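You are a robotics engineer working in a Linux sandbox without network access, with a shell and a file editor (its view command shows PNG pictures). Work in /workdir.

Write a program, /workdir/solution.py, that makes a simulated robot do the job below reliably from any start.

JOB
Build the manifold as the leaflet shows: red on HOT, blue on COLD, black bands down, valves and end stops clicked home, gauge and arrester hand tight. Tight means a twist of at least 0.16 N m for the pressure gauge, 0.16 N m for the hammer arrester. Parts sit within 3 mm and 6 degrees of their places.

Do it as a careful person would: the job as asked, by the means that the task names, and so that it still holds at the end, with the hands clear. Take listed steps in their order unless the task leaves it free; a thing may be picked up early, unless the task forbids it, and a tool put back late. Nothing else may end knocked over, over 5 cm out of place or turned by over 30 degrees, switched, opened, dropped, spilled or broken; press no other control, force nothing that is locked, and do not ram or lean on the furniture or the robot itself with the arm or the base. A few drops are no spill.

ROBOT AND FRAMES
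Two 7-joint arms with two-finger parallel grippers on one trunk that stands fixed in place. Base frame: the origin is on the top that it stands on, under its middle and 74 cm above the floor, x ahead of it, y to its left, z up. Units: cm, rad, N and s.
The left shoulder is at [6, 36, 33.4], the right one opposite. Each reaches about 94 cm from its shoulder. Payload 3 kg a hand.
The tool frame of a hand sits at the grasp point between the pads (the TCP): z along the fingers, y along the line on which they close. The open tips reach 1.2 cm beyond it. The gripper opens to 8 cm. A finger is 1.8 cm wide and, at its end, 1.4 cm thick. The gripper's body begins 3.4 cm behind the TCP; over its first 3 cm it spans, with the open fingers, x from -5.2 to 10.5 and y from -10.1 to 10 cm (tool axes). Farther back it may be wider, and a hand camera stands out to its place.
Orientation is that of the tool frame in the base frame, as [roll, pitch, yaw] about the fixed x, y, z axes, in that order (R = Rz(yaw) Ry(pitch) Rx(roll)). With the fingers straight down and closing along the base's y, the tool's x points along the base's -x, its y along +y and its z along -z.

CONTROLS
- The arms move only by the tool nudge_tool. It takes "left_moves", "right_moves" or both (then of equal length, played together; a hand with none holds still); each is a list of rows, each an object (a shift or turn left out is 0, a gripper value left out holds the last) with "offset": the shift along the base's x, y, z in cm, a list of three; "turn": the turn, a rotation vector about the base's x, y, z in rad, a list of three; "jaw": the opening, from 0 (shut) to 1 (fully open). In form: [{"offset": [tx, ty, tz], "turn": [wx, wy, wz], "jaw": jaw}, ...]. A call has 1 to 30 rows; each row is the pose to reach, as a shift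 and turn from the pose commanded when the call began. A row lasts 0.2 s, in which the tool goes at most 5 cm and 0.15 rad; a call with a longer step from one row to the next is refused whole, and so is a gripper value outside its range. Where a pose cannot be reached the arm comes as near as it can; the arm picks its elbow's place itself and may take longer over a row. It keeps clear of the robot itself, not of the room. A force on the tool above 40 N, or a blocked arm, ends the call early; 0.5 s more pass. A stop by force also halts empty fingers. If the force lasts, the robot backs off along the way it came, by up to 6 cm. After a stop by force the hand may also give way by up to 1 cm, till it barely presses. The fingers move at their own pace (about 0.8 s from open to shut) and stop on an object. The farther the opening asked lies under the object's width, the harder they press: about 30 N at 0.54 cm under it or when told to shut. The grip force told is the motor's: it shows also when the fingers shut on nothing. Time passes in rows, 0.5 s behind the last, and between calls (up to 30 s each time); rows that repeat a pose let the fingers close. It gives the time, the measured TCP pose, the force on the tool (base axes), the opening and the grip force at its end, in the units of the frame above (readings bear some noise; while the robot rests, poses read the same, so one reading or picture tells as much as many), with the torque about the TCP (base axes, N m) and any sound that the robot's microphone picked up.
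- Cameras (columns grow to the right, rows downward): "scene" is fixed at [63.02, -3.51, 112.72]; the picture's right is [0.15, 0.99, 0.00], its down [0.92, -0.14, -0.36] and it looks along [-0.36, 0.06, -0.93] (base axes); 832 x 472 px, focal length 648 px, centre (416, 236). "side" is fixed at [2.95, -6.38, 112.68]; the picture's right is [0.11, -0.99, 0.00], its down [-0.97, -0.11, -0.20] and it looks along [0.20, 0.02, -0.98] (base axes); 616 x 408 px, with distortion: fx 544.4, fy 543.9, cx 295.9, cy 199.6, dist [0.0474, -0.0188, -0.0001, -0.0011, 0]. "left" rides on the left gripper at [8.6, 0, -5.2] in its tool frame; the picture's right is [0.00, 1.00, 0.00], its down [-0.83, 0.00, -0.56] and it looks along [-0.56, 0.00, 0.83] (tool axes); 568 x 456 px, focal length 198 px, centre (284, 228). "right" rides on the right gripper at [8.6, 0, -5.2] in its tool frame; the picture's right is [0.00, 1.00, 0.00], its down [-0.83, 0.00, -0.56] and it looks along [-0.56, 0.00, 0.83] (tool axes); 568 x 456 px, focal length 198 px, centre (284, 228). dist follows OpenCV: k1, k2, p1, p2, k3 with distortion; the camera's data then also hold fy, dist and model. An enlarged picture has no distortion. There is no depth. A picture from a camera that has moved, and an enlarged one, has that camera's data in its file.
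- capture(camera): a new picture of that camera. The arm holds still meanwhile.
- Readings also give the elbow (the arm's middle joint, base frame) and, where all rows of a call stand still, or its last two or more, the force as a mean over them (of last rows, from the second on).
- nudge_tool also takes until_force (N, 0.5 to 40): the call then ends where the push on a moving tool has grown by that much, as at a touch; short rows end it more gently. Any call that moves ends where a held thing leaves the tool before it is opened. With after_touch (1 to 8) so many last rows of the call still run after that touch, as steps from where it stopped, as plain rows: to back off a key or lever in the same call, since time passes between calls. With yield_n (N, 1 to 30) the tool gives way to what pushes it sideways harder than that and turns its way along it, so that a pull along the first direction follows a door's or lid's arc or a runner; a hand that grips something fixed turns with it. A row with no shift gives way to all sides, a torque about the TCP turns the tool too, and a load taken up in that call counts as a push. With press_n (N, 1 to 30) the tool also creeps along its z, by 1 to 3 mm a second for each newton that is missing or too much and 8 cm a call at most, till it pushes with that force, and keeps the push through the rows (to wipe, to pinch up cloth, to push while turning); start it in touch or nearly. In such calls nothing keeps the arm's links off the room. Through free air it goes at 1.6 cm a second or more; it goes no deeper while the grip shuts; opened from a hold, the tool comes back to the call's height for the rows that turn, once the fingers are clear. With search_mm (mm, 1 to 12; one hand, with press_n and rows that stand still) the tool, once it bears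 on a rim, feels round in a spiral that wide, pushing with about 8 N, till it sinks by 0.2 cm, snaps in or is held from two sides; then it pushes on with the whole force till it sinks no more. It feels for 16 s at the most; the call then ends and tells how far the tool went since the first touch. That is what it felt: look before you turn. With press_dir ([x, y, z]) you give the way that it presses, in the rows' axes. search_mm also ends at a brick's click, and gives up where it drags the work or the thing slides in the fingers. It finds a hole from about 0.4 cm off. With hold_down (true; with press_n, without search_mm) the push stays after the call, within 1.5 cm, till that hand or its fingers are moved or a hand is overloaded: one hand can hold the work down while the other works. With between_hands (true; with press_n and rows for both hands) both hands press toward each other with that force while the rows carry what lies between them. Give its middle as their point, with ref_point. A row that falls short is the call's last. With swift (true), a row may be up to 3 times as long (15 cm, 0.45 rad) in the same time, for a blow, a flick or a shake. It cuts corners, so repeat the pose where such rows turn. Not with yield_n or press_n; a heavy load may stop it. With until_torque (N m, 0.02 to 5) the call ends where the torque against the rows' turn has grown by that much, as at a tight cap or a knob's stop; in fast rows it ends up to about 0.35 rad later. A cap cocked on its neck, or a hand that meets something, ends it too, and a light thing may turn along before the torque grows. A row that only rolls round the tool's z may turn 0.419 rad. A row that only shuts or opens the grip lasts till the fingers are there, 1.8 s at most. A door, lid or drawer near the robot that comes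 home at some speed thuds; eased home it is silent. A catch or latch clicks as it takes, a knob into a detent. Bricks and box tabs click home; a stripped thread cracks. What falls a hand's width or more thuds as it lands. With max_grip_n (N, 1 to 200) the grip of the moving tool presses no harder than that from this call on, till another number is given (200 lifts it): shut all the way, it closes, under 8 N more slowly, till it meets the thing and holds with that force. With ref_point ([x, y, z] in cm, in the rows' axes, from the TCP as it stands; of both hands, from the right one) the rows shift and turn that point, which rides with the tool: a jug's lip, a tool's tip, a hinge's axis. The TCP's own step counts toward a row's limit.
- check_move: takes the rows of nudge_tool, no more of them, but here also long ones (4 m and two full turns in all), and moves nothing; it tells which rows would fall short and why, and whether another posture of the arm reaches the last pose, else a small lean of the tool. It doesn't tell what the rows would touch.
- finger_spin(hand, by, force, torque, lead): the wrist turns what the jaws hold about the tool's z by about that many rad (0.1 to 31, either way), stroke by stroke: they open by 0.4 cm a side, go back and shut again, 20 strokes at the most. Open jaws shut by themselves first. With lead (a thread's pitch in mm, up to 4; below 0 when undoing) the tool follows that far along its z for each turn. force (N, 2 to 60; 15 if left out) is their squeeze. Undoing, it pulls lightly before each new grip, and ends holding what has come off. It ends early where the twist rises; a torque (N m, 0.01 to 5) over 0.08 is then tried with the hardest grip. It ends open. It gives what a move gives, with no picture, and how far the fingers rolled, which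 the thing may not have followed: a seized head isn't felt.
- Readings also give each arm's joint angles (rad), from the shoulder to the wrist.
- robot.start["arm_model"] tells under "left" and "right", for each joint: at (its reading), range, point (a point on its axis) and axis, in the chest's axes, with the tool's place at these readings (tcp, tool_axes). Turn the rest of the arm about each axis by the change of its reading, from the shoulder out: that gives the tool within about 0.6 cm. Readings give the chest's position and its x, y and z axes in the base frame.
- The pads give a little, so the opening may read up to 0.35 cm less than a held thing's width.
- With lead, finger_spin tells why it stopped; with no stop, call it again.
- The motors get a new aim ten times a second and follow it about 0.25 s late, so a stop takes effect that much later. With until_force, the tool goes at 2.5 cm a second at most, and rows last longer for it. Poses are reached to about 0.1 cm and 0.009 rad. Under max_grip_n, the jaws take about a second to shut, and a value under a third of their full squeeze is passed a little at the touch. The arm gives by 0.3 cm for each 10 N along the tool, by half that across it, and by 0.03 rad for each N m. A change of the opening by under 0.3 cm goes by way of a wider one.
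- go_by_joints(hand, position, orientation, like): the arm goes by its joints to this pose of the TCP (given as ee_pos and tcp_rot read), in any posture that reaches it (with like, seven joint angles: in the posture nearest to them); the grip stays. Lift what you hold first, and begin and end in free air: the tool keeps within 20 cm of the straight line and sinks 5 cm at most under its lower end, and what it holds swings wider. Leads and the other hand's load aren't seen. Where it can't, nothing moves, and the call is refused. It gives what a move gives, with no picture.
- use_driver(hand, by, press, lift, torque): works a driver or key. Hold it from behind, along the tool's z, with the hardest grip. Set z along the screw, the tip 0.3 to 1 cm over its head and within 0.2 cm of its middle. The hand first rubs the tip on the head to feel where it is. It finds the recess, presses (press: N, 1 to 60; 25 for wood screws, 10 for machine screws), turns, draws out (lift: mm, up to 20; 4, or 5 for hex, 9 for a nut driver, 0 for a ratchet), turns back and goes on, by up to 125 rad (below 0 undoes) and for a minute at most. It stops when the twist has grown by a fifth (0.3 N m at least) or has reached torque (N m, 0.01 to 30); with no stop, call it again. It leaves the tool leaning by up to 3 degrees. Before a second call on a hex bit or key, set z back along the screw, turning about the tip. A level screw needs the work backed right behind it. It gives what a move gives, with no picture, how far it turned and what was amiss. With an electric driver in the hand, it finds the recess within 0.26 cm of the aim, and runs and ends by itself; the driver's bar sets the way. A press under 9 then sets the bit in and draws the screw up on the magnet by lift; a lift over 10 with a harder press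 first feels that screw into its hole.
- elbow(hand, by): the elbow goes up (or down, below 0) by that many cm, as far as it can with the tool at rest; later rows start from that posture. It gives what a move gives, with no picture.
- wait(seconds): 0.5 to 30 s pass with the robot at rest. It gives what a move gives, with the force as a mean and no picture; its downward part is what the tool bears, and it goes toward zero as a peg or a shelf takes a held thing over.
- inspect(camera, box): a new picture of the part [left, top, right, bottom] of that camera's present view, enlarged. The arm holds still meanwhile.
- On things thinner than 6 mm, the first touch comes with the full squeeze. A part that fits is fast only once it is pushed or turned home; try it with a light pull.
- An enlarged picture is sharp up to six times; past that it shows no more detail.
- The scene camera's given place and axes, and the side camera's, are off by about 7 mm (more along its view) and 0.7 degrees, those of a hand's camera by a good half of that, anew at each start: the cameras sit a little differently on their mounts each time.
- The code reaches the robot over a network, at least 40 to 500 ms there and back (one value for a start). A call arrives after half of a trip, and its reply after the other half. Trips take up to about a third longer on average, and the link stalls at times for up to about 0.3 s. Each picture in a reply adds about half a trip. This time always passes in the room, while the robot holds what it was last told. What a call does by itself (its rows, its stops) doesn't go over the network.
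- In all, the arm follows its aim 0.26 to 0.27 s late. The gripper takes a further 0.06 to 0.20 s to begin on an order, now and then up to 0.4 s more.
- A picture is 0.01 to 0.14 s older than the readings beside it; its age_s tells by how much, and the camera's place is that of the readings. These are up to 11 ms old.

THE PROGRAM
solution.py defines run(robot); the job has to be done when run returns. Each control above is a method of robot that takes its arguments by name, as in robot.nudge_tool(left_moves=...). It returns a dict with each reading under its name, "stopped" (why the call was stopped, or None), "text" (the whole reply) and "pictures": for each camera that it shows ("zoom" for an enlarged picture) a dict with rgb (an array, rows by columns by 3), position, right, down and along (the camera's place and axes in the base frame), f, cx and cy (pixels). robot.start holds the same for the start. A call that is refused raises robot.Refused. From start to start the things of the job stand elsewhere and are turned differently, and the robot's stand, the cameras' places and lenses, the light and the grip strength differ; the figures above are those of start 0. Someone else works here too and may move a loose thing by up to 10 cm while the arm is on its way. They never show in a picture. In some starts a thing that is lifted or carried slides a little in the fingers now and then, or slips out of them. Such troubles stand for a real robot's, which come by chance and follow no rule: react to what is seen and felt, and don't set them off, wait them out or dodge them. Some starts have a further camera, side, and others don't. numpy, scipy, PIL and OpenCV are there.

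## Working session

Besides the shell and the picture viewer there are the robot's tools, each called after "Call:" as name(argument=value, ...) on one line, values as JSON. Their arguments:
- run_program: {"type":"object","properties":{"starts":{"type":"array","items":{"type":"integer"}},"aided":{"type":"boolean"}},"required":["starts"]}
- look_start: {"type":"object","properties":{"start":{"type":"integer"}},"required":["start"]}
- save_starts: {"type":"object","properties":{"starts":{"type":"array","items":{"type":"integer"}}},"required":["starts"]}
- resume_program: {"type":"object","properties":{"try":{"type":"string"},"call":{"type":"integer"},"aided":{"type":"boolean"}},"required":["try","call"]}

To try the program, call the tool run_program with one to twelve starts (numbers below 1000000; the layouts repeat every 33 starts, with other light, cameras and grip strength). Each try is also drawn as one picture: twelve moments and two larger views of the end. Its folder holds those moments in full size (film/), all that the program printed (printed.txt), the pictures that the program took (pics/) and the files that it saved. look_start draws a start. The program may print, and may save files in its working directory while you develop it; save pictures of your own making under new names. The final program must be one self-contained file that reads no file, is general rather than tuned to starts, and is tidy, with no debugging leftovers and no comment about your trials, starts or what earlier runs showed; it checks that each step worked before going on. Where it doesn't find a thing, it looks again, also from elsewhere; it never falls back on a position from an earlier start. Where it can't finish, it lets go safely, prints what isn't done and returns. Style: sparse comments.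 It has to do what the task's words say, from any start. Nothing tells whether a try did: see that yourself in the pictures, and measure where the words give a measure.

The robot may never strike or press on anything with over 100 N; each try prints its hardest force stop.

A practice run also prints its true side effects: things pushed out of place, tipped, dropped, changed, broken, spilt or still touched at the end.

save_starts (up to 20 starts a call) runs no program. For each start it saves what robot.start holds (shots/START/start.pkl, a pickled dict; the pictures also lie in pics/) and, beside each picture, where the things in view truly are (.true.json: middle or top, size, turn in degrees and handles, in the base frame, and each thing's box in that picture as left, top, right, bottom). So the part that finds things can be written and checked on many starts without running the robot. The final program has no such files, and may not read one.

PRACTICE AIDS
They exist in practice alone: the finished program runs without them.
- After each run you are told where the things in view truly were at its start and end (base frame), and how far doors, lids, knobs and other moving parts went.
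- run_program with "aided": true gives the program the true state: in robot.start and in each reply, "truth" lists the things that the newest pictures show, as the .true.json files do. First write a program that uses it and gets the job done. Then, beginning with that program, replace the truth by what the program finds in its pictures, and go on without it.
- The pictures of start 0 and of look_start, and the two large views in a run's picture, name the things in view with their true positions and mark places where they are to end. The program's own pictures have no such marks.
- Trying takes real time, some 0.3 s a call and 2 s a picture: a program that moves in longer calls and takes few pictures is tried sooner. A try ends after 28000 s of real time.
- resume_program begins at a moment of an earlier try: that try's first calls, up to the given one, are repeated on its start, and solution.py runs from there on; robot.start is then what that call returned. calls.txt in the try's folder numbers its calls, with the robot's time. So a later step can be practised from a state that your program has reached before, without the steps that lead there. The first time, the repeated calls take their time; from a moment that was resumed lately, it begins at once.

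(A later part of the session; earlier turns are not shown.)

```bash
cd /workdir && sed -n '38,58p' runs/037_start8/log.txt | cut -c1-200; echo; sed -n '189,198p' runs/037_start8/log.txt | cut -c1-200;  echo == 18; grep -A3 "arr(50.59,26.12" runs/037_start18/log.txt | cut -c1-200; sed -n '/363 735/,$p' runs/037_start18/log.txt | grep -c "cannot follow"; echo == 17;  grep -n "fell short" runs/037_start17/log.txt | head -1; n=$(grep -n "fell short" runs/037_start17/log.txt | head -1 | cut -d: -f1); tail -n +$((n-10)) runs/037_start17/log.txt | cut -c1-260 | head -22
```

```text
[261 685]   track 0.81,-0.03,0.00 0.0701
[262 685]   hold v39 True d -0.08,0.00,0.01 0.93,-1.23,-5.68 m0.95 y-1.01 l0.15
[268 694]   touch 42.07,6.34,9.85 F -0.07,0.07,1.61
[269 696]   SEARCH 42.02,6.31,9.84 -0.21,0.32,1.19
[270 701]   stopped: stopped in row 11 (left hand): it sank and bears again, or is held from two sides; the commanded pose is now the measured one
[285 719]   insert valve 1 on HOT True 0.10,-0.60,-0.04
[288 722] GRASP left rval(34.18,39.68,0.90 m0.79) y0.87 l0.30 cost 1.7 open 3.7
[298 739]   held rval(-1.71,0.00,5.32 ax 0.30,-0.00,-0.95 m0.97) w 2.36
[306 750]   hold v43 True d -0.02,0.01,0.06 0.01,-0.33,0.00 m0.90 y-2.67 l0.30
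[309 755]   touch 42.62,-0.63,9.86 F 0.58,0.08,0.53
[310 757]   SEARCH 42.67,-0.69,9.85 -0.56,0.30,1.56
[311 770]   stopped: stopped in row 11 (left hand): it sank and bears again, or is held from two sides; the commanded pose is now the measured one
[325 787]   insert valve 2 on HOT True -0.44,-0.57,0.09
[328 790] GRASP left rval(29.01,38.97,0.90 m0.80) y-0.61 l0.60 cost 2.6 open 3.7
[338 807]   held rval(-3.17,0.00,4.62 ax 0.56,-0.00,-0.83 m0.87) w 2.35
[344 815]   track -0.34,-0.52,0.00 0.0175
[345 815]   hold v47 True d -0.22,0.01,0.43 1.44,0.99,-2.19 m0.69 y-0.58 l0.59
[370 848]   insert valve 3 on HOT True 0.00,-0.04,-0.36
[386 867] inspect v50 valve 1 on HOT True d -0.01,-0.02,-0.05 r 0.23,-0.05,6.34 m0.79 | T -0.09,-0.07,0.03 y-83 t0
[386 867] inspect v50 valve 2 on HOT True d 0.02,0.01,0.07 r -0.77,0.21,11.33 m0.79 | T 0.01,-0.07,0.13 y-78 t1
[386 867] inspect v50 valve 3 on HOT True d -0.01,0.02,-0.03 r 0.21,-0.04,0.94 m0.81 | T 0.01,0.03,0.03 y-88 t0

[1140 1861] GRASP right end(32.82,-1.29,17.84 ax 0.02,0.02,1.00 m0.87) y1.66 l0.02 cost 0.0 open 3.5
[1151 1878]   held end(-0.07,-0.00,1.72 ax 0.01,-0.00,-1.00 m0.91) w 2.21
[1153 1881]   press_home True 0.31,-1.13,0.44 0.08,0.00,-0.03
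[1168 1897] inspect v136 end stop 1 on HOT True d 0.01,0.02,-0.22 r 0.90,0.01,-0.00 m0.95 | T -0.01,0.03,0.00 y-71 t0
[1168 1897] inspect v136 end stop 2 on HOT True d 0.00,-0.08,-0.10 r 0.17,1.03,-0.00 m0.86
[1168 1897] inspect v136 end stop 3 on HOT True d -0.12,0.07,-0.08 r 0.12,-0.07,0.00 m0.93
[1168 1897] inspect v136 end stop 1 on COLD True d -0.02,-0.02,-0.04 r 0.86,0.55,-0.00 m0.89 | T 0.09,-0.02,0.10 y-111 t0
[1168 1897] inspect v136 end stop 2 on COLD True d 0.18,0.01,-0.09 r 0.05,0.11,0.00 m0.95 | T 0.18,0.08,0.00 y-12 t1
[1168 1897] inspect v136 end stop 3 on COLD True d -0.01,-0.01,-0.11 r -0.52,-0.41,0.00 m0.96 | T -0.02,-0.02,0.00 y175 t0
[1171 1905] PRINT Not done: valve 2 on HOT
== 18
[363 735] search 50.97,29.66,2.00 14 views 59 3 [0, 1, 6, 6, 6] arr(50.59,26.12,1.58 ax 0.95,0.30,-0.01 m0.84) end(46.40,42.08,0.90 m0.83) missing []
[375 761] inspect v64 arrester on HOT False None
[433 832] search 32.50,-1.49,0.00 60 views 65 12 [0, 1, 5, 6, 6] arr(50.63,26.09,1.39 ax 0.95,0.30,-0.04 m0.77) end(15.45,-21.62,1.15 ax -1.00,-0.03,-0.02 m0.64) missing ['valve 1 on HOT', 'valve 2 on
[449 878] inspect v79 arrester on HOT False None
0
== 17
162:[1080 1836] PRINT end stop 2 on COLD: the right arm fell short
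[1070 1824] set_down
[1071 1824]   cannot follow right 31.77,-30.78,27.00 y0.79 l0.61 roll -0.30 ['row 1, 2 (row 1: joint 1 at its end (1 is at the shoulder); short by 11.2 cm and 0.0 rad; another posture of t'] 2.00,0.07,-0.91,3.03,0.44,0.68,-0.04
[1072 1824]   cannot follow right 30.94,-29.18,27.00 y-0.26 l0.61 roll -1.22 ['row 1, 2 (row 1: joint 1 at its end (1 is at the shoulder); short by 13.2 cm and 0.0 rad; another posture of t'] 2.00,0.07,-0.91,3.03,0.44,0.68,-0.04
[1073 1824]   cannot follow right 27.76,-24.79,27.00 y0.79 l0.61 roll -0.53 ['row 1, 2 (row 1: joint 1 at its end (1 is at the shoulder); short by 11.2 cm and 0.0 rad; another posture of t'] 2.00,0.07,-0.91,3.03,0.44,0.68,-0.04
[1074 1824]   cannot follow right 28.94,-28.83,27.00 y0.26 l0.61 roll -0.82 ['row 1, 2 (row 1: joint 1 at its end (1 is at the shoulder); short by 13.2 cm and 0.0 rad; another posture of t'] 2.00,0.07,-0.91,3.03,0.44,0.68,-0.04
[1075 1824]   cannot follow right 28.93,-27.18,27.00 y-0.26 l0.61 roll -1.29 ['row 1, 2 (row 1: joint 1 at its end (1 is at the shoulder); short by 13.2 cm and 0.0 rad; another posture of t'] 2.00,0.07,-0.91,3.03,0.44,0.68,-0.04
[1076 1824]   cannot follow right 26.94,-28.83,27.00 y0.26 l0.61 roll -0.84 ['row 1, 2, 3 (row 1: joint 1 at its end (1 is at the shoulder); short by 13.2 cm and 0.0 rad; another posture o'] 2.00,0.07,-0.91,3.03,0.44,0.68,-0.04
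[1077 1832]    right hand out of re row 1 (row 1: joint 1 at its end (1 is at the shoulder); short by 0.7 cm and 0.0 rad) 2.86,0.59,-1.53,2.97,0.96,1.13,-0.41 12.55,-20.25,7.20 y0.70 l0.60 roll -1.12
[1079 1835]    right hand out of re row 2 (row 2: the arm would meet the robot's body; short by 3.0 cm and 0.0 rad) 2.86,1.34,-1.64,2.78,1.07,1.88,-0.63 14.77,-15.90,14.09 y0.70 l0.60 roll -1.14
[1080 1836]    right hand out of re row 1 (row 1: the arm would meet the robot's body; short by 3.7 cm and 0.0 rad) 2.86,1.36,-1.63,2.78,1.08,1.89,-0.64 14.79,-16.01,13.88 y0.70 l0.60 roll -1.14
[1080 1836] PRINT end stop 2 on COLD: the right arm fell short
[1080 1836] set_down
[1081 1836]   cannot follow right 31.77,-30.78,27.00 y0.79 l0.61 roll -0.30 ["row 1, 2 (row 1: the arm would meet the robot's body; short by 6.2 cm and 0.0 rad; another posture of the arm "] 2.86,1.36,-1.63,2.78,1.08,1.89,-0.64
[1082 1836]   cannot follow right 30.94,-29.18,27.00 y-0.26 l0.61 roll -1.22 ["row 1, 2 (row 1: the arm would meet the robot's body; short by 6.2 cm and 0.0 rad; another posture of the arm "] 2.86,1.36,-1.63,2.78,1.08,1.89,-0.64
[1083 1836]   cannot follow right 27.76,-24.79,27.00 y0.79 l0.61 roll -0.53 ["row 1, 2 (row 1: the arm would meet the robot's body; short by 8.2 cm and 0.0 rad; another posture of the arm "] 2.86,1.36,-1.63,2.78,1.08,1.89,-0.64
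[1084 1836]   cannot follow right 28.94,-28.83,27.00 y0.26 l0.61 roll -0.82 ["row 1, 2 (row 1: the arm would meet the robot's body; short by 6.2 cm and 0.0 rad; another posture of the arm "] 2.86,1.36,-1.63,2.78,1.08,1.89,-0.64
[1085 1836]   cannot follow right 28.93,-27.18,27.00 y-0.26 l0.61 roll -1.29 ["row 1, 2 (row 1: the arm would meet the robot's body; short by 6.2 cm and 0.0 rad; another posture of the arm "] 2.86,1.36,-1.63,2.78,1.08,1.89,-0.64
[1086 1836]   cannot follow right 26.94,-28.83,27.00 y0.26 l0.61 roll -0.84 ["row 1, 2 (row 1: the arm would meet the robot's body; short by 4.2 cm and 0.0 rad; another posture of the arm "] 2.86,1.36,-1.63,2.78,1.08,1.89,-0.64
[1087 1839]    right hand out of re row 1 (row 1: the arm would meet the robot's body; short by 2.2 cm and 0.0 rad) 2.86,1.36,-1.63,2.78,1.08,1.89,-0.64 14.79,-16.01,13.88 y0.70 l0.60 roll -1.14
[1089 1841]    right hand out of re row 2 (row 2: the arm would meet the robot's body; short by 1.3 cm and 0.0 rad) 2.86,1.35,-1.70,2.75,1.02,1.92,-0.63 14.82,-15.39,15.95 y0.70 l0.61 roll -1.15
[1090 1842]    right hand out of re row 1 (row 1: the arm would meet the robot's body; short by 3.1 cm and 0.0 rad) 2.86,1.36,-1.69,2.76,1.03,1.93,-0.64 14.70,-15.45,15.75 y0.70 l0.61 roll -1.15
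[1090 1842] PRINT end stop 2 on COLD: the right arm fell short
```

```bash
cd /workdir && n=$(grep -n "PRINT" runs/037_start10/log.txt | head -1 | cut -d: -f1); tail -n +$((n-22)) runs/037_start10/log.txt | grep -v joints | cut -c1-200 | head -36; grep -n "riser 2 on COLD" runs/037_start10/log.txt | head -4 | cut -c1-200
```

```text
[1054 1830]   held end(-1.25,0.00,1.30 ax 0.69,-0.00,-0.73 m0.98) w 2.26
[1061 1839]   hold v120 True d -0.14,-0.00,-0.08 -0.00,-3.20,-0.00 m0.77 y0.76 l0.75
[1078 1862]   insert end stop 2 on COLD True 0.17,0.16,0.03
[1081 1865] GRASP right end(17.58,-23.47,0.90 m0.74) y0.17 l0.75 cost 3.3 open 3.5
[1091 1881]   held end(-1.23,-0.00,1.31 ax 0.69,-0.00,-0.73 m0.96) w 2.22
[1097 1888]   hold v123 True d -0.08,-0.00,0.03 -0.00,-1.10,-0.00 m0.67 y-0.55 l0.75
[1112 1909]   insert end stop 3 on COLD True 0.13,0.04,0.16
[1126 1921] inspect v126 end stop 1 on HOT True d 0.07,-0.10,-0.05 r 0.42,-0.39,0.00 m0.88
[1126 1921] inspect v126 end stop 2 on HOT True d 0.09,-0.03,-0.05 r 0.52,-0.24,0.00 m0.84
[1126 1921] inspect v126 end stop 3 on HOT True d -0.03,-0.11,-0.06 r 0.07,-0.75,0.00 m0.95 | T -0.09,-0.17,0.00 y-165 t0
[1126 1921] inspect v126 end stop 1 on COLD True d 0.16,-0.01,0.28 r 0.41,-0.19,-0.00 m0.92 | T 0.14,0.02,0.10 y103 t0
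[1126 1921] inspect v126 end stop 2 on COLD False d 0.14,0.15,0.83 r 0.48,0.50,-0.00 m0.75 | T -0.03,-0.08,0.00 y99 t0
[1126 1921] inspect v126 end stop 3 on COLD True d 0.11,0.06,-0.05 r -0.42,-0.31,-0.00 m0.86 | T 0.11,0.02,0.10 y78 t0
[1127 1921] GRASP right end(27.75,-1.26,18.68 m0.75) y1.83 l-0.01 cost 0.0 open 3.5
[1131 1928]   confirm v127 0.26,-0.45,-0.00 m0.47
[1135 1935] PRINT end stop 2 on COLD: the end stop is not where it was
[1151 1955] inspect v131 end stop 2 on COLD False d -0.01,-0.05,-0.13 r 0.51,-1.13,0.00 m0.87 | T -0.03,-0.08,0.00 y99 t0
[1152 1955] GRASP right end(27.64,-1.46,17.72 m0.87) y1.83 l-0.00 cost 0.0 open 3.5
[1156 1962] PRINT end stop 2 on COLD: the end stop is not where it was
[1170 1976] inspect v135 end stop 2 on COLD False d 0.08,-0.06,-0.20 r 0.41,-1.23,-0.00 m0.94 | T -0.03,-0.08,0.00 y99 t0
[1171 1976] GRASP right end(27.73,-1.48,17.65 m0.94) y1.83 l-0.00 cost 0.0 open 3.5
[1175 1982] PRINT end stop 2 on COLD: the end stop is not where it was
[1190 1998] inspect v139 end stop 2 on COLD False d -0.04,-0.04,-0.10 r 0.50,-0.12,0.00 m0.93 | T -0.03,-0.08,0.00 y99 t0
[1191 1998] GRASP right end(27.59,-1.45,17.75 m0.93) y1.83 l-0.01 cost 0.0 open 3.5
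[1195 2005] PRINT end stop 2 on COLD: the end stop is not where it was
[1211 2024] inspect v143 end stop 2 on COLD False d -0.01,-0.03,-0.12 r 0.31,0.63,-0.00 m0.97 | T -0.03,-0.08,0.00 y99 t0
[1212 2024] GRASP right end(27.60,-1.45,17.73 m0.97) y1.83 l-0.01 cost 0.0 open 3.5
[1216 2031] PRINT end stop 2 on COLD: the end stop is not where it was
[1231 2047] inspect v147 end stop 2 on COLD False d -0.02,-0.04,-0.11 r 0.28,-0.76,0.00 m0.88 | T -0.03,-0.08,0.00 y99 t0
[1232 2047] GRASP right end(27.63,-1.46,17.74 m0.88) y1.83 l-0.00 cost 0.0 open 3.5
[1236 2054] PRINT end stop 2 on COLD: the end stop is not where it was
[1252 2078] inspect v151 end stop 2 on COLD False d -0.01,-0.08,-0.11 r -0.75,-0.42,-0.00 m0.87 | T -0.03,-0.08,0.00 y99 t0
[1253 2078] GRASP right end(27.63,-1.52,17.74 m0.87) y1.83 l0.01 cost 0.0 open 3.5
[1257 2085] PRINT end stop 2 on COLD: the end stop is not where it was
[1271 2099] inspect v155 end stop 2 on COLD False d -0.04,-0.07,-0.05 r -0.47,-0.18,-0.00 m0.86 | T -0.03,-0.08,0.00 y99 t0
[1272 2099] GRASP right end(27.59,-1.50,17.80 m0.86) y1.83 l0.01 cost 0.0 open 3.5
143:[849 1532]   insert riser 2 on COLD True 0.05,-0.01,-0.01
153:[898 1600] inspect v105 riser 2 on COLD True d 0.07,-0.02,0.17 r -0.63,0.22,0.00 m0.90 | T -0.03,0.02,0.05 y-41 t1
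```

```bash
cd /workdir; ls; wc -l src/*; cat mk.sh
```

```text
alltrue.py
dev
mk.sh
pics
runs
sh.py
shots
solution.py
src
src_033
start0
tools_sheet.py
v
   67 src/a_head.py
  127 src/b_view.py
  407 src/c_parts.py
  138 src/d_board.py
  259 src/e_arm.py
  192 src/f_plan.py
  569 src/g_job.py
 1759 total
#!/bin/sh
cd /workdir; cat src/[a-y]_*.py dev/hook.py "$@" > solution.py; python3 -c "import solution" 
```

```bash
cd /workdir; cat src/g_*.py | head -420
```

```text
# ---------------------------------------------------------------- the job

# The height of each part's foot when it is home, and how deep it has then gone in.
HOME = {GAUGE: (7.1, 1.1), ARRESTER: (7.1, 1.1), VALVE: (7.68, 2.2), RISER: (11.85, 1.83), STOP: (17.85, 1.8)}
PUSH = {VALVE: 32, RISER: 8, STOP: 22}
TWIST, HOVER = 0.24, 2.0
ZONES = [(-22, -18), (-8, -30), (10, -26), (17, -3), (13, 32), (-6, 33)]


@dataclass(eq=False)
class Seat:
    """A place in the manifold, and the part that sits there."""
    name: str
    goal: Part
    below: "Seat" = None
    part: Part = None
    fast: bool = False
    surveys: int = 0

    def takes(self, part):
        return part.shape is self.goal.shape and part.colour == self.goal.colour

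    def aim(self):
        """The goal, moved over the mouth of the part below as that really stands."""
        if not (self.below and self.below.part):
            return self.goal
        return self.goal.shifted((self.below.part.top - self.goal.p) * [1, 1, 0])

    def gap(self, part):
        """How far the part's foot is over its home."""
        return part.p[2] - self.goal.p[2]

    def error(self):
        """How far the part is off its place sideways or turned; 1 is the most that is allowed."""
        offset = self.part.top - self.goal.top if self.below else self.part.middle - self.goal.middle
        return max(np.hypot(*offset[:2]) / 0.3, np.linalg.norm(rotvec(self.part.R @ self.goal.R.T)) / np.radians(6))


def leaflet_steps(board):
    """The seats in the leaflet's order. The valves' handles point away from the HOT side."""
    def seat(shape, x, y, colour=None, below=None):
        goal = Part(shape, board.at([x, y, HOME[shape][0]]), turn(UP * (board.yaw + np.pi)), colour)
        number = "" if shape in THREADED else f" {round(2 - y / 7)}"
        return Seat(f"{shape.name}{number} on {'HOT' if x == HOT else 'COLD'}", goal, below)

    outlets = [(x, y, colour) for x, colour in ((HOT, RED), (COLD, BLUE)) for y in STUBS[2::-1, 1]]
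    valves = [seat(VALVE, *outlet) for outlet in outlets]
    risers = [seat(RISER, *outlet, valve) for outlet, valve in zip(outlets, valves)]
    stops = [seat(STOP, x, y, None, riser) for (x, y, _), riser in zip(outlets, risers)]
    return [[seat(GAUGE, COLD, PORT_Y), seat(ARRESTER, HOT, PORT_Y)], valves[:3], valves[3:], risers[:3], risers[3:], stops]


class Job:
    def __init__(self, robot):
        self.robot, self.arms = robot, [Arm(robot, "left"), Arm(robot, "right")]
        self.arm, self.board, self.ground = self.arms[0], None, None
        self.fixed, self.barred = [box([-20, -76, 0], [100, 76, 25])], None
        self.steps, self.loose, self.eyes, self.tried = [], [], [], []
        self.doubt, self.taken = None, None

    @property
    def seats(self):
        return [seat for step in self.steps for seat in step]

    def things(self, without=()):
        return [part for part in self.loose + [seat.part for seat in self.seats if seat.part] if part not in without]

    def bench(self, without=(), extra=()):
        return Bench(TRUNK + self.fixed + all_hulls(self.things(without) + list(extra)))

    def seat_bench(self, seat):
        return self.bench([other.part for other in self.seats if np.linalg.norm((other.goal.p - seat.goal.p)[:2]) < 1])

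    def occluders(self, part):
        near = [other for other in self.things([part]) + self.board.fittings() if np.linalg.norm((other.middle - part.middle)[:2]) < 20]
        return all_hulls([other for other in near if other.shape is not STUB or other.p[2] + STUB.length > part.middle[2] + 1], 0.1)

    # -------- getting about

    def park(self, arm):
        away = np.linalg.norm(arm.p - arm.rest) > 3
        if away:
            arm.follow(arm.route(arm.rest, tool(0.0), self.bench()))
        if arm.contortion > (0.4 if away else 1.0):
            arm.unwind()

    def use(self, arm):
        self.arm = arm
        self.park(self.arms[arm is self.arms[0]])
        if arm.contortion > 1.0:
            self.park(arm)

    def go(self, p, R, opening=None):
        self.arm.follow(self.arm.route(p, R, self.bench()), opening)

    def can_reach(self, p, R, back):
        """Whether the arm can go to this pose by way of a point that far behind it, and get up and away again."""
        arm, clear = self.arm, p - STANDOFF * R[:, 2]
        way_out = [(clear, R), (arm.outside(np.r_[clear[:2], max(clear[2], 27)], R, 17), R)]
        return arm.can_follow(arm.route(p + back, R, self.bench()) + [(p, R)] + way_out * bool(np.any(back)))

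    def let_go(self, opening=None):
        arm = self.arm
        arm.held = None
        arm.jaws(opening or arm.width + SPARE)
        arm.move(arm.p - STANDOFF * arm.R[:, 2], pace=2.0)

    # -------- looking

    def look_at(self, target, half, count):
        """Views from several sides, by the hand in use unless the place is on the other one's side or it finds no way."""
        arms, views = sorted(self.arms, key=lambda arm: -arm.side * target[1] - 24 * (arm is self.arm)), []
        for arm in arms * 2:
            self.use(arm)
            for p, R in viewpoints(arm, target, self.bench(), self.eyes, count + 2):
                if self.can_reach(p, R, 0):
                    self.go(p, R, 8.0)
                    views.append(arm.look(target, half))
                if len(views) == count:
                    self.eyes = self.eyes[-16:]
                    return views
        raise Setback("the place cannot be seen")

    def find_jig(self):
        """Finds the board, calibrates both cameras on it, and returns the views taken."""
        for arm in self.arms:
            self.park(arm)
        for arm, x in product(self.arms, (36, 48)):
            self.use(arm)
            self.go(np.array([x, 0.0, 32]), tool(-0.3 * arm.side), 8.0)
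            views = [arm.look()]
            arm.camera.wood = np.median(chroma(views[0].rgb[60:260, 140:420]).reshape(-1, 2), 0)
            board = find_board(views[0])
            if board:
                self.fixed = [box([-20, -76, 0], [100, 76, 12]), board.at(box([22, -60, 0], [60, 60, 25]))]
                views += self.stub_views(arm, board) + self.stub_views(self.arms[arm is self.arms[0]], board)
                if calibrate(views[1:], board):
                    views[0].settle()
                    self.board, self.steps = board, leaflet_steps(board)
                    return views
        raise Stuck("the board was not found")

    def stub_views(self, arm, board):
        self.use(arm)
        views = []
        for roll, aside, z, lean in ((0.8, 6, 22, 0), (2.1, -6, 21, 0), (-0.3, 0, 16, 0), (-0.8, 0, 20, 0.5), (-2.1, 6, 22, 0)):
            yaw = bearing(board.p - arm.shoulder) + arm.side * (roll - np.pi / 4)
            self.go(board.p + (1.5 + 8 * lean) * heading(yaw) + aside * heading(yaw + np.pi / 2) + UP * z, tool(yaw, lean), 8.0)
            views.append(arm.look())
        return views

    def survey(self, views=()):
        """Looks over the whole table for the leaflet and the loose parts."""
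        board, views = self.board, list(views)
        for zone in sorted((board.at([*zone, 3]) for zone in ZONES), key=lambda zone: -self.arm.side * zone[1]):
            views += self.look_at(zone, 19, 2)
        if not self.ground:
            furniture = find_leaflet(views, board) + [board.at(hull) for hull in TRAY]
            woodwork = [board.at(hull) for hull in (MAT, *WOODWORK)]
            self.fixed = furniture + woodwork + all_hulls(board.fittings())
            self.ground, self.barred = Bench(woodwork), Bench(furniture + TRUNK)
        self.search(views, board.p, 60)

    def search(self, views, centre, radius):
        """Finds anew the loose parts within that far of the centre."""
        self.loose = [part for part in self.loose if np.linalg.norm((part.middle - centre)[:2]) > radius]
        search = Search(views, self.board.hulls() + all_hulls(self.things(), 0.2), self.ground)
        table = self.board.at(TABLE + np.sign(TABLE) * [8, 3, 0])
        seeds = search.seeds(np.maximum(centre - radius - 3, table.min(0)), np.minimum(centre + radius + 3, table.max(0)))
        seeds = [seed for seed in seeds if np.linalg.norm((seed - centre)[:2]) < radius + 3 and self.barred.height(self.barred.bare, seed) < 3.5
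                 and all(np.linalg.norm((seed - arm.shoulder)[:2]) > 8.5 for arm in self.arms)]
        for part in search.parts(seeds, {seat.goal.shape for seat in self.seats if not seat.part}):
            if part.gaps(self.ground)[0] < 1.0 and all(np.linalg.norm(part.middle - other.middle) > 1.5 for other in self.things()):
                self.loose.append(grounded(part))

    def missing(self):
        empty = [seat for seat in self.seats if not seat.part]
        return [seat for seat in empty if sum(seat.takes(part) for part in self.loose) < sum(seat.takes(other.goal) for other in empty)]

    def look_again(self, seat):
        """Backs away from the place where something went wrong and finds out how things stand there."""
        place, self.doubt = self.doubt, None
        self.let_go(min(self.arm.width + 2.5, 8))
        if np.linalg.norm((place - seat.goal.p)[:2]) < 4:
            self.inspect([seat])
        if not seat.part:
            place = np.r_[place[:2], 2]
            self.search(self.look_at(place, 15, 3), place, 14)
            if self.missing():
                self.survey()

    def confirm(self, part, views):
        """The part's pose from close by."""
        others = self.occluders(part)
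        give = (0.5, 0.5, 0.03, 0.015, 0.015, 0.015) if part.standing else (0.5, 0.5, 0.2, 0.1, 0.1, 0.2)
        fit = refine(part, views, others, self.ground, give, reach=0.5)
        if fit.match < 0.45 or np.linalg.norm(fit.middle - part.middle) > 0.6:
            raise Setback(f"the {part.shape.name} is not where it was", part.middle)
        if part.shape in (RISER, STOP) and part in self.loose and np.diff(likeness([fit, fit.reversed()], views, others)[1]) > 0.35:
            self.loose[self.loose.index(part)] = fit.reversed()
            raise Setback(f"the {part.shape.name} is the other way round")
        return true_handle(fit, views, others, self.ground)

    def check_hold(self):
        """Measures how the part sits in the fingers, since it may have slid down."""
        arm, part = self.arm, self.arm.load
        view, others = arm.look(part.middle - UP * 0.5, part.shape.length / 2 + 1.7), self.occluders(part)
        axes = frame(arm.R @ (arm.R[2] * [1, 0, 1]), np.cross(arm.R[:, 1], UP))
        fits = [refine(part.shifted(-slide * axes[:, 2]), [view], others, self.ground, (0.08, 0.03, 0.3, 0.005, 0.05, 0.005), axes)
                for slide in (0, 0.6, 1.2, 1.8)]
        agreement, contrast = likeness(fits, [view], others)
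        scores = [fit.match - np.abs((fit.middle - part.middle) @ axes) @ [2, 0, 0.1] for fit in fits] + agreement + 0.3 * contrast
        fit = fits[np.argmax(scores)]
        if fit.match > 0.4:
            arm.held = true_handle(fit, [view], others, self.ground).within(arm.p, arm.R)
        return fit.match > 0.4

    def track(self, views, pairs=()):
        """Follows the board, which slides easily, by its bare stubs and by pairs of expected and seen points."""
        arm, pairs = self.arm, list(pairs)
        stubs = [seat.goal.at(STUB_TOP - seat.goal.p[2]) for seat in self.seats if seat.goal.shape is VALVE and not seat.part]
        hulls = all_hulls(self.things() + ([arm.load] if arm.held else []), 0.5)
        for view in views:
            hidden = view.cover([hull for hull in hulls if hull[:, 2].max() > STUB_TOP]).view(np.uint8)
            found = [(stub, stub_centre(view, stub, 1.2)) for stub in stubs if not sample(hidden, view.project(stub))]
            pairs += [(stub, view.onto(uv, STUB_TOP)) for stub, uv in found if uv is not None]
        if not pairs:
            return
        expected, seen = np.array(pairs).transpose(1, 0, 2) - self.board.p

        def misfit(x):
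            return np.r_[np.ravel((expected @ turn(UP * x[2]).T - seen)[:, :2] + x[:2]), 0.2 * x[:2], 4 * x[2]]

        x = least_squares(misfit, np.r_[np.median(seen - expected, 0)[:2], 0], loss="soft_l1", f_scale=0.04).x
        R = turn(UP * x[2])
        p = self.board.p + np.r_[x[:2], 0] - R @ self.board.p
        for seat in self.seats:
            seat.goal, seat.part = seat.goal.carried(p, R), seat.part and seat.part.carried(p, R)

    def inspect(self, seats):
        """Measures what sits in these seats."""
        middle = np.mean([seat.goal.middle for seat in seats], 0)
        views = self.look_at(middle, 4 + max(np.linalg.norm(seat.goal.p - middle) for seat in seats), 3)
        self.track(views)
        fits = {}
        for seat in seats:
            aim, others = seat.aim(), self.occluders(seat.part or seat.aim())
            fit = replace(aim, match=0.0)
            for shift in (*np.outer([0, 0.7, 1.4], UP), *0.7 * heading(YAWS[::12]), *1.4 * heading(YAWS[::8])):
                if fit.match < 0.7:
                    other = refine(aim.shifted(shift), views, others, self.ground, (0.2, 0.2, 0.5, 0.05, 0.05, 0.01))
                    fit = max(fit, other, key=lambda fit: fit.match - 0.08 * np.linalg.norm(fit.p - aim.p))
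            fits[seat] = true_handle(dress(fit, views), views, others, self.ground) if fit.match > 0.4 else None
        valves = [(seat.goal.at(1.5), fit.at(1.5)) for seat, fit in fits.items() if fit and seat.fast and fit.shape is VALVE]
        if len(valves) > 2:
            self.track([], valves)
        for seat, fit in fits.items():
            seat.part, seat.fast = fit, seat.fast and fit is not None and seat.gap(fit) < 0.35

    # -------- handling

    def seatings(self, seat):
        bench = self.seat_bench(seat)
        return {arm: seat_costs(arm, seat.goal, bench) for arm in self.arms}

    def options(self, parts, seatings, benches):
        """Grasps of these parts by either arm, the cheapest first; awkward ones only once the plain ones are used up."""
        def ranked(part, arm, plain):
            for grasp in grasps(arm, part, benches[part], seatings[arm], plain):
                failed = [other for other in self.tried if other.arm is arm and np.linalg.norm(other.part.middle - part.middle) < 1.0]
                if not any(np.linalg.norm(other.p - grasp.p) < 0.8 and np.linalg.norm(other.R - grasp.R) < 0.3 for other in failed):
                    yield replace(grasp, cost=grasp.cost + len(failed) + 0.3 * (arm is not self.arm))

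        def both(plain):
            return [ranked(part, arm, plain) for part in parts for arm in self.arms]

        for grasp in merge(*both(True), key=lambda grasp: grasp.cost):
            if grasp.cost > 7:
                break
            yield grasp
        yield from merge(*both(True), *both(False), key=lambda grasp: grasp.cost)

    def choose(self, parts, seat):
        for grasp in islice(self.options(parts, self.seatings(seat), {part: self.bench([part]) for part in parts}), 40):
            self.use(grasp.arm)
            if abs(self.arm.width - grasp.opening) > 0.4:
                self.arm.jaws(grasp.opening)
            if self.can_reach(grasp.p, grasp.R, -STANDOFF * grasp.R[:, 2]):
                return grasp
            self.tried.append(grasp)
        return None

    def take_hold(self, grasp):
        """Looks, goes in along the fingers, looks once more and grips."""
        arm, part, grip = grasp.arm, grasp.part, GRIPS[grasp.part.shape]
        hold, half = part.within(grasp.p, grasp.R), part.shape.length / 2 + 1.5
        self.tried.append(grasp)
        self.go(grasp.p - STANDOFF * grasp.R[:, 2], grasp.R, grasp.opening)
        views = [arm.look(part.middle, half)]
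        p, R = self.confirm(part, views).tool_for(hold)
        arm.move(p - 0.8 * STANDOFF * R[:, 2], R, rest=1)
        if arm.move(p, R, pace=0.5, rest=2, until_force=4):
            arm.home_in(p, R, 0.1)
        if np.linalg.norm(arm.p - p) > 0.7:
            raise Setback(f"the hand did not get to the {part.shape.name}", part.middle)
        views.append(arm.look(part.middle, half))
        hold = self.confirm(part, views).within(arm.p, arm.R)
        arm.jaws(grip.width)
        arm.jaws(0)
        if not -0.5 < arm.width - grip.width < 0.7:
            raise Setback(f"the fingers missed the {part.shape.name}", part.middle)
        arm.held = replace(hold, p=hold.p * [1, 0, 1], R=swing(hold.R[:, 2], unit(hold.R[:, 2] * [1, 0, 1])) @ hold.R)
        self.tried.remove(grasp)

    def pick(self, grasp):
        self.take_hold(grasp)
        self.loose.remove(grasp.part)
        self.taken = grasp.part
        out = (self.arm.p - self.arm.shoulder) * [1, 1, 0]
        self.arm.move(self.arm.p + UP * 3 + unit(out) * max(15 - np.linalg.norm(out), 0), pace=1.0, rest=1)

    def set_down(self, seat):
        """Puts the held part where it can be taken better, or else back where it was."""
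        arm, seatings = self.arm, self.seatings(seat)
        later = self.bench(extra=[other.goal for other in self.seats[:self.seats.index(seat)]])
        places = []
        for p, R, part in islice(resting_places(arm, self.bench(), self.board), 200):
            cost = min((grasp.cost for hand in self.arms for grasp in islice(grasps(hand, part, later, seatings[hand]), 1)), default=40)
            places.append((cost + 0.02 * len(places), p, R, part))
            if len(places) >= 6 and min(place[0] for place in places) < 4 + 0.07 * len(places):
                break
        places = [place[1:] for place in sorted(places, key=lambda place: place[0])[:10]]
        p, R, part = next((place for place in places if self.can_reach(*place[:2], UP * HOVER)), (*self.taken.tool_for(arm.held), self.taken))
        aim = arm.held.carried(p, R)
        self.go(p + UP * HOVER, R)
        self.check_hold()
        arm.lower(*aim.tool_for(arm.held), 0.6, 0.8)
        arm.unload()
        self.loose.append(part)
        self.let_go()

    def insert(self, seat):
        """Carries the held part to its seat and gets it caught there; tells whether that worked."""
        arm, shape, aim = self.arm, seat.goal.shape, seat.aim()
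        grip, depth = GRIPS[shape], HOME[shape][1]
        spins = turn(np.outer([0.0] if shape is VALVE else YAWS, UP))
        R = spins @ aim.R @ arm.held.R.T
        cost = with_leeway(sweep_costs(arm, self.seat_bench(seat), aim.p - R @ arm.held.p, R, [grip.width + SPARE]), shape)

        def pose(spin, rise=0.0):
            return replace(seat.aim(), R=spin @ seat.goal.R).shifted(UP * rise).tool_for(arm.held)

        def fit_to_insert():
            return abs(upright_lean(arm.held.R[:, 2])) < 1.12 and pad_contact(grip, arm.held.p, arm.held.R[:, 2]) > FIRM

        choices = [spins[k] for k in np.argsort(cost)[:24:3] if np.isfinite(cost[k]) and fit_to_insert()]
        spin = next((spin for spin in choices if self.can_reach(*pose(spin), UP * (depth + HOVER))), None)
        if spin is None:
            return False
        self.go(*pose(spin, depth + HOVER))
        for rim in (depth - 0.25, depth - 0.7):
            if not seat.below:
                self.track([arm.look()])
            if not (self.check_hold() and fit_to_insert()):
                break
            arm.heard = ""
            if not arm.lower(*pose(spin, rim), depth + 0.4 - rim, 0.45):
                arm.press(3)
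                if seat.gap(arm.load) > rim:
                    arm.press(9, rest=10, search_mm=3.5)
            if seat.gap(arm.load) < depth - 0.25 and self.catch(seat):
                return True
            arm.move(arm.p + UP * (depth + 0.4 - seat.gap(arm.load)), pace=0.3)
            arm.move(*pose(spin, depth + HOVER), pace=1.0, rest=2)
        return False

    def catch(self, seat):
        return self.start_thread() if seat.goal.shape in THREADED else self.press_home(seat)

    def press_home(self, seat):
        """Pushes in short steps, giving way to the side so that nothing jams or ends up crooked."""
        arm, shape = self.arm, seat.goal.shape
        for _ in range(30):
            push = arm.force - arm.zero
            if seat.fast or "snap" in arm.heard or push[2] > PUSH[shape] or seat.gap(arm.load) < -1.0:
                break
            arm.move(arm.p + np.clip(0.015 * push, -0.1, 0.1) * [1, 1, 0] - UP * 0.2, rest=2)
        bottomed = push[2] > PUSH[shape] and abs(seat.gap(arm.load)) < 0.5
        arm.unload()
        return seat.fast or "snap" in arm.heard or bottomed and (shape is not VALVE or arm.is_caught(0.68))

    def start_thread(self):
        """Turns the part under a light push till its thread takes."""
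        arm, roll = self.arm, turn(-0.35 * UP)
        for _ in range(3):
            arm.press(3)
            arm.press(3, arm.load.p + roll @ (arm.p - arm.load.p), roll @ arm.R, rest=2)
            if arm.is_caught():
                return True
        return False

    def screw_home(self, seat):
        """Spins a started part tight; one that is held askew is only let go, to be taken anew."""
        arm, hold = self.arm, self.arm.held
        seat.part, opening = arm.load, arm.width + SPARE
        arm.unload()
        if np.abs(hold.R[0, 2]) < 0.04 and abs(hold.at(GRIPS[hold.shape].height)[0]) < 0.15:
            arm.held, middle = None, arm.R
            for _ in range(9):
                arm.read(self.robot.finger_spin(hand=arm.name, by=2 * np.pi, lead=1.4, torque=0.08))
                if "no room" in arm.stopped:
                    arm.move(R=middle)
                elif "nothing" in arm.stopped:
                    break
                elif arm.stopped and self.tighten():
                    seat.part, seat.fast = seat.goal, True
                    break
        self.let_go(opening)

    def tighten(self):
```

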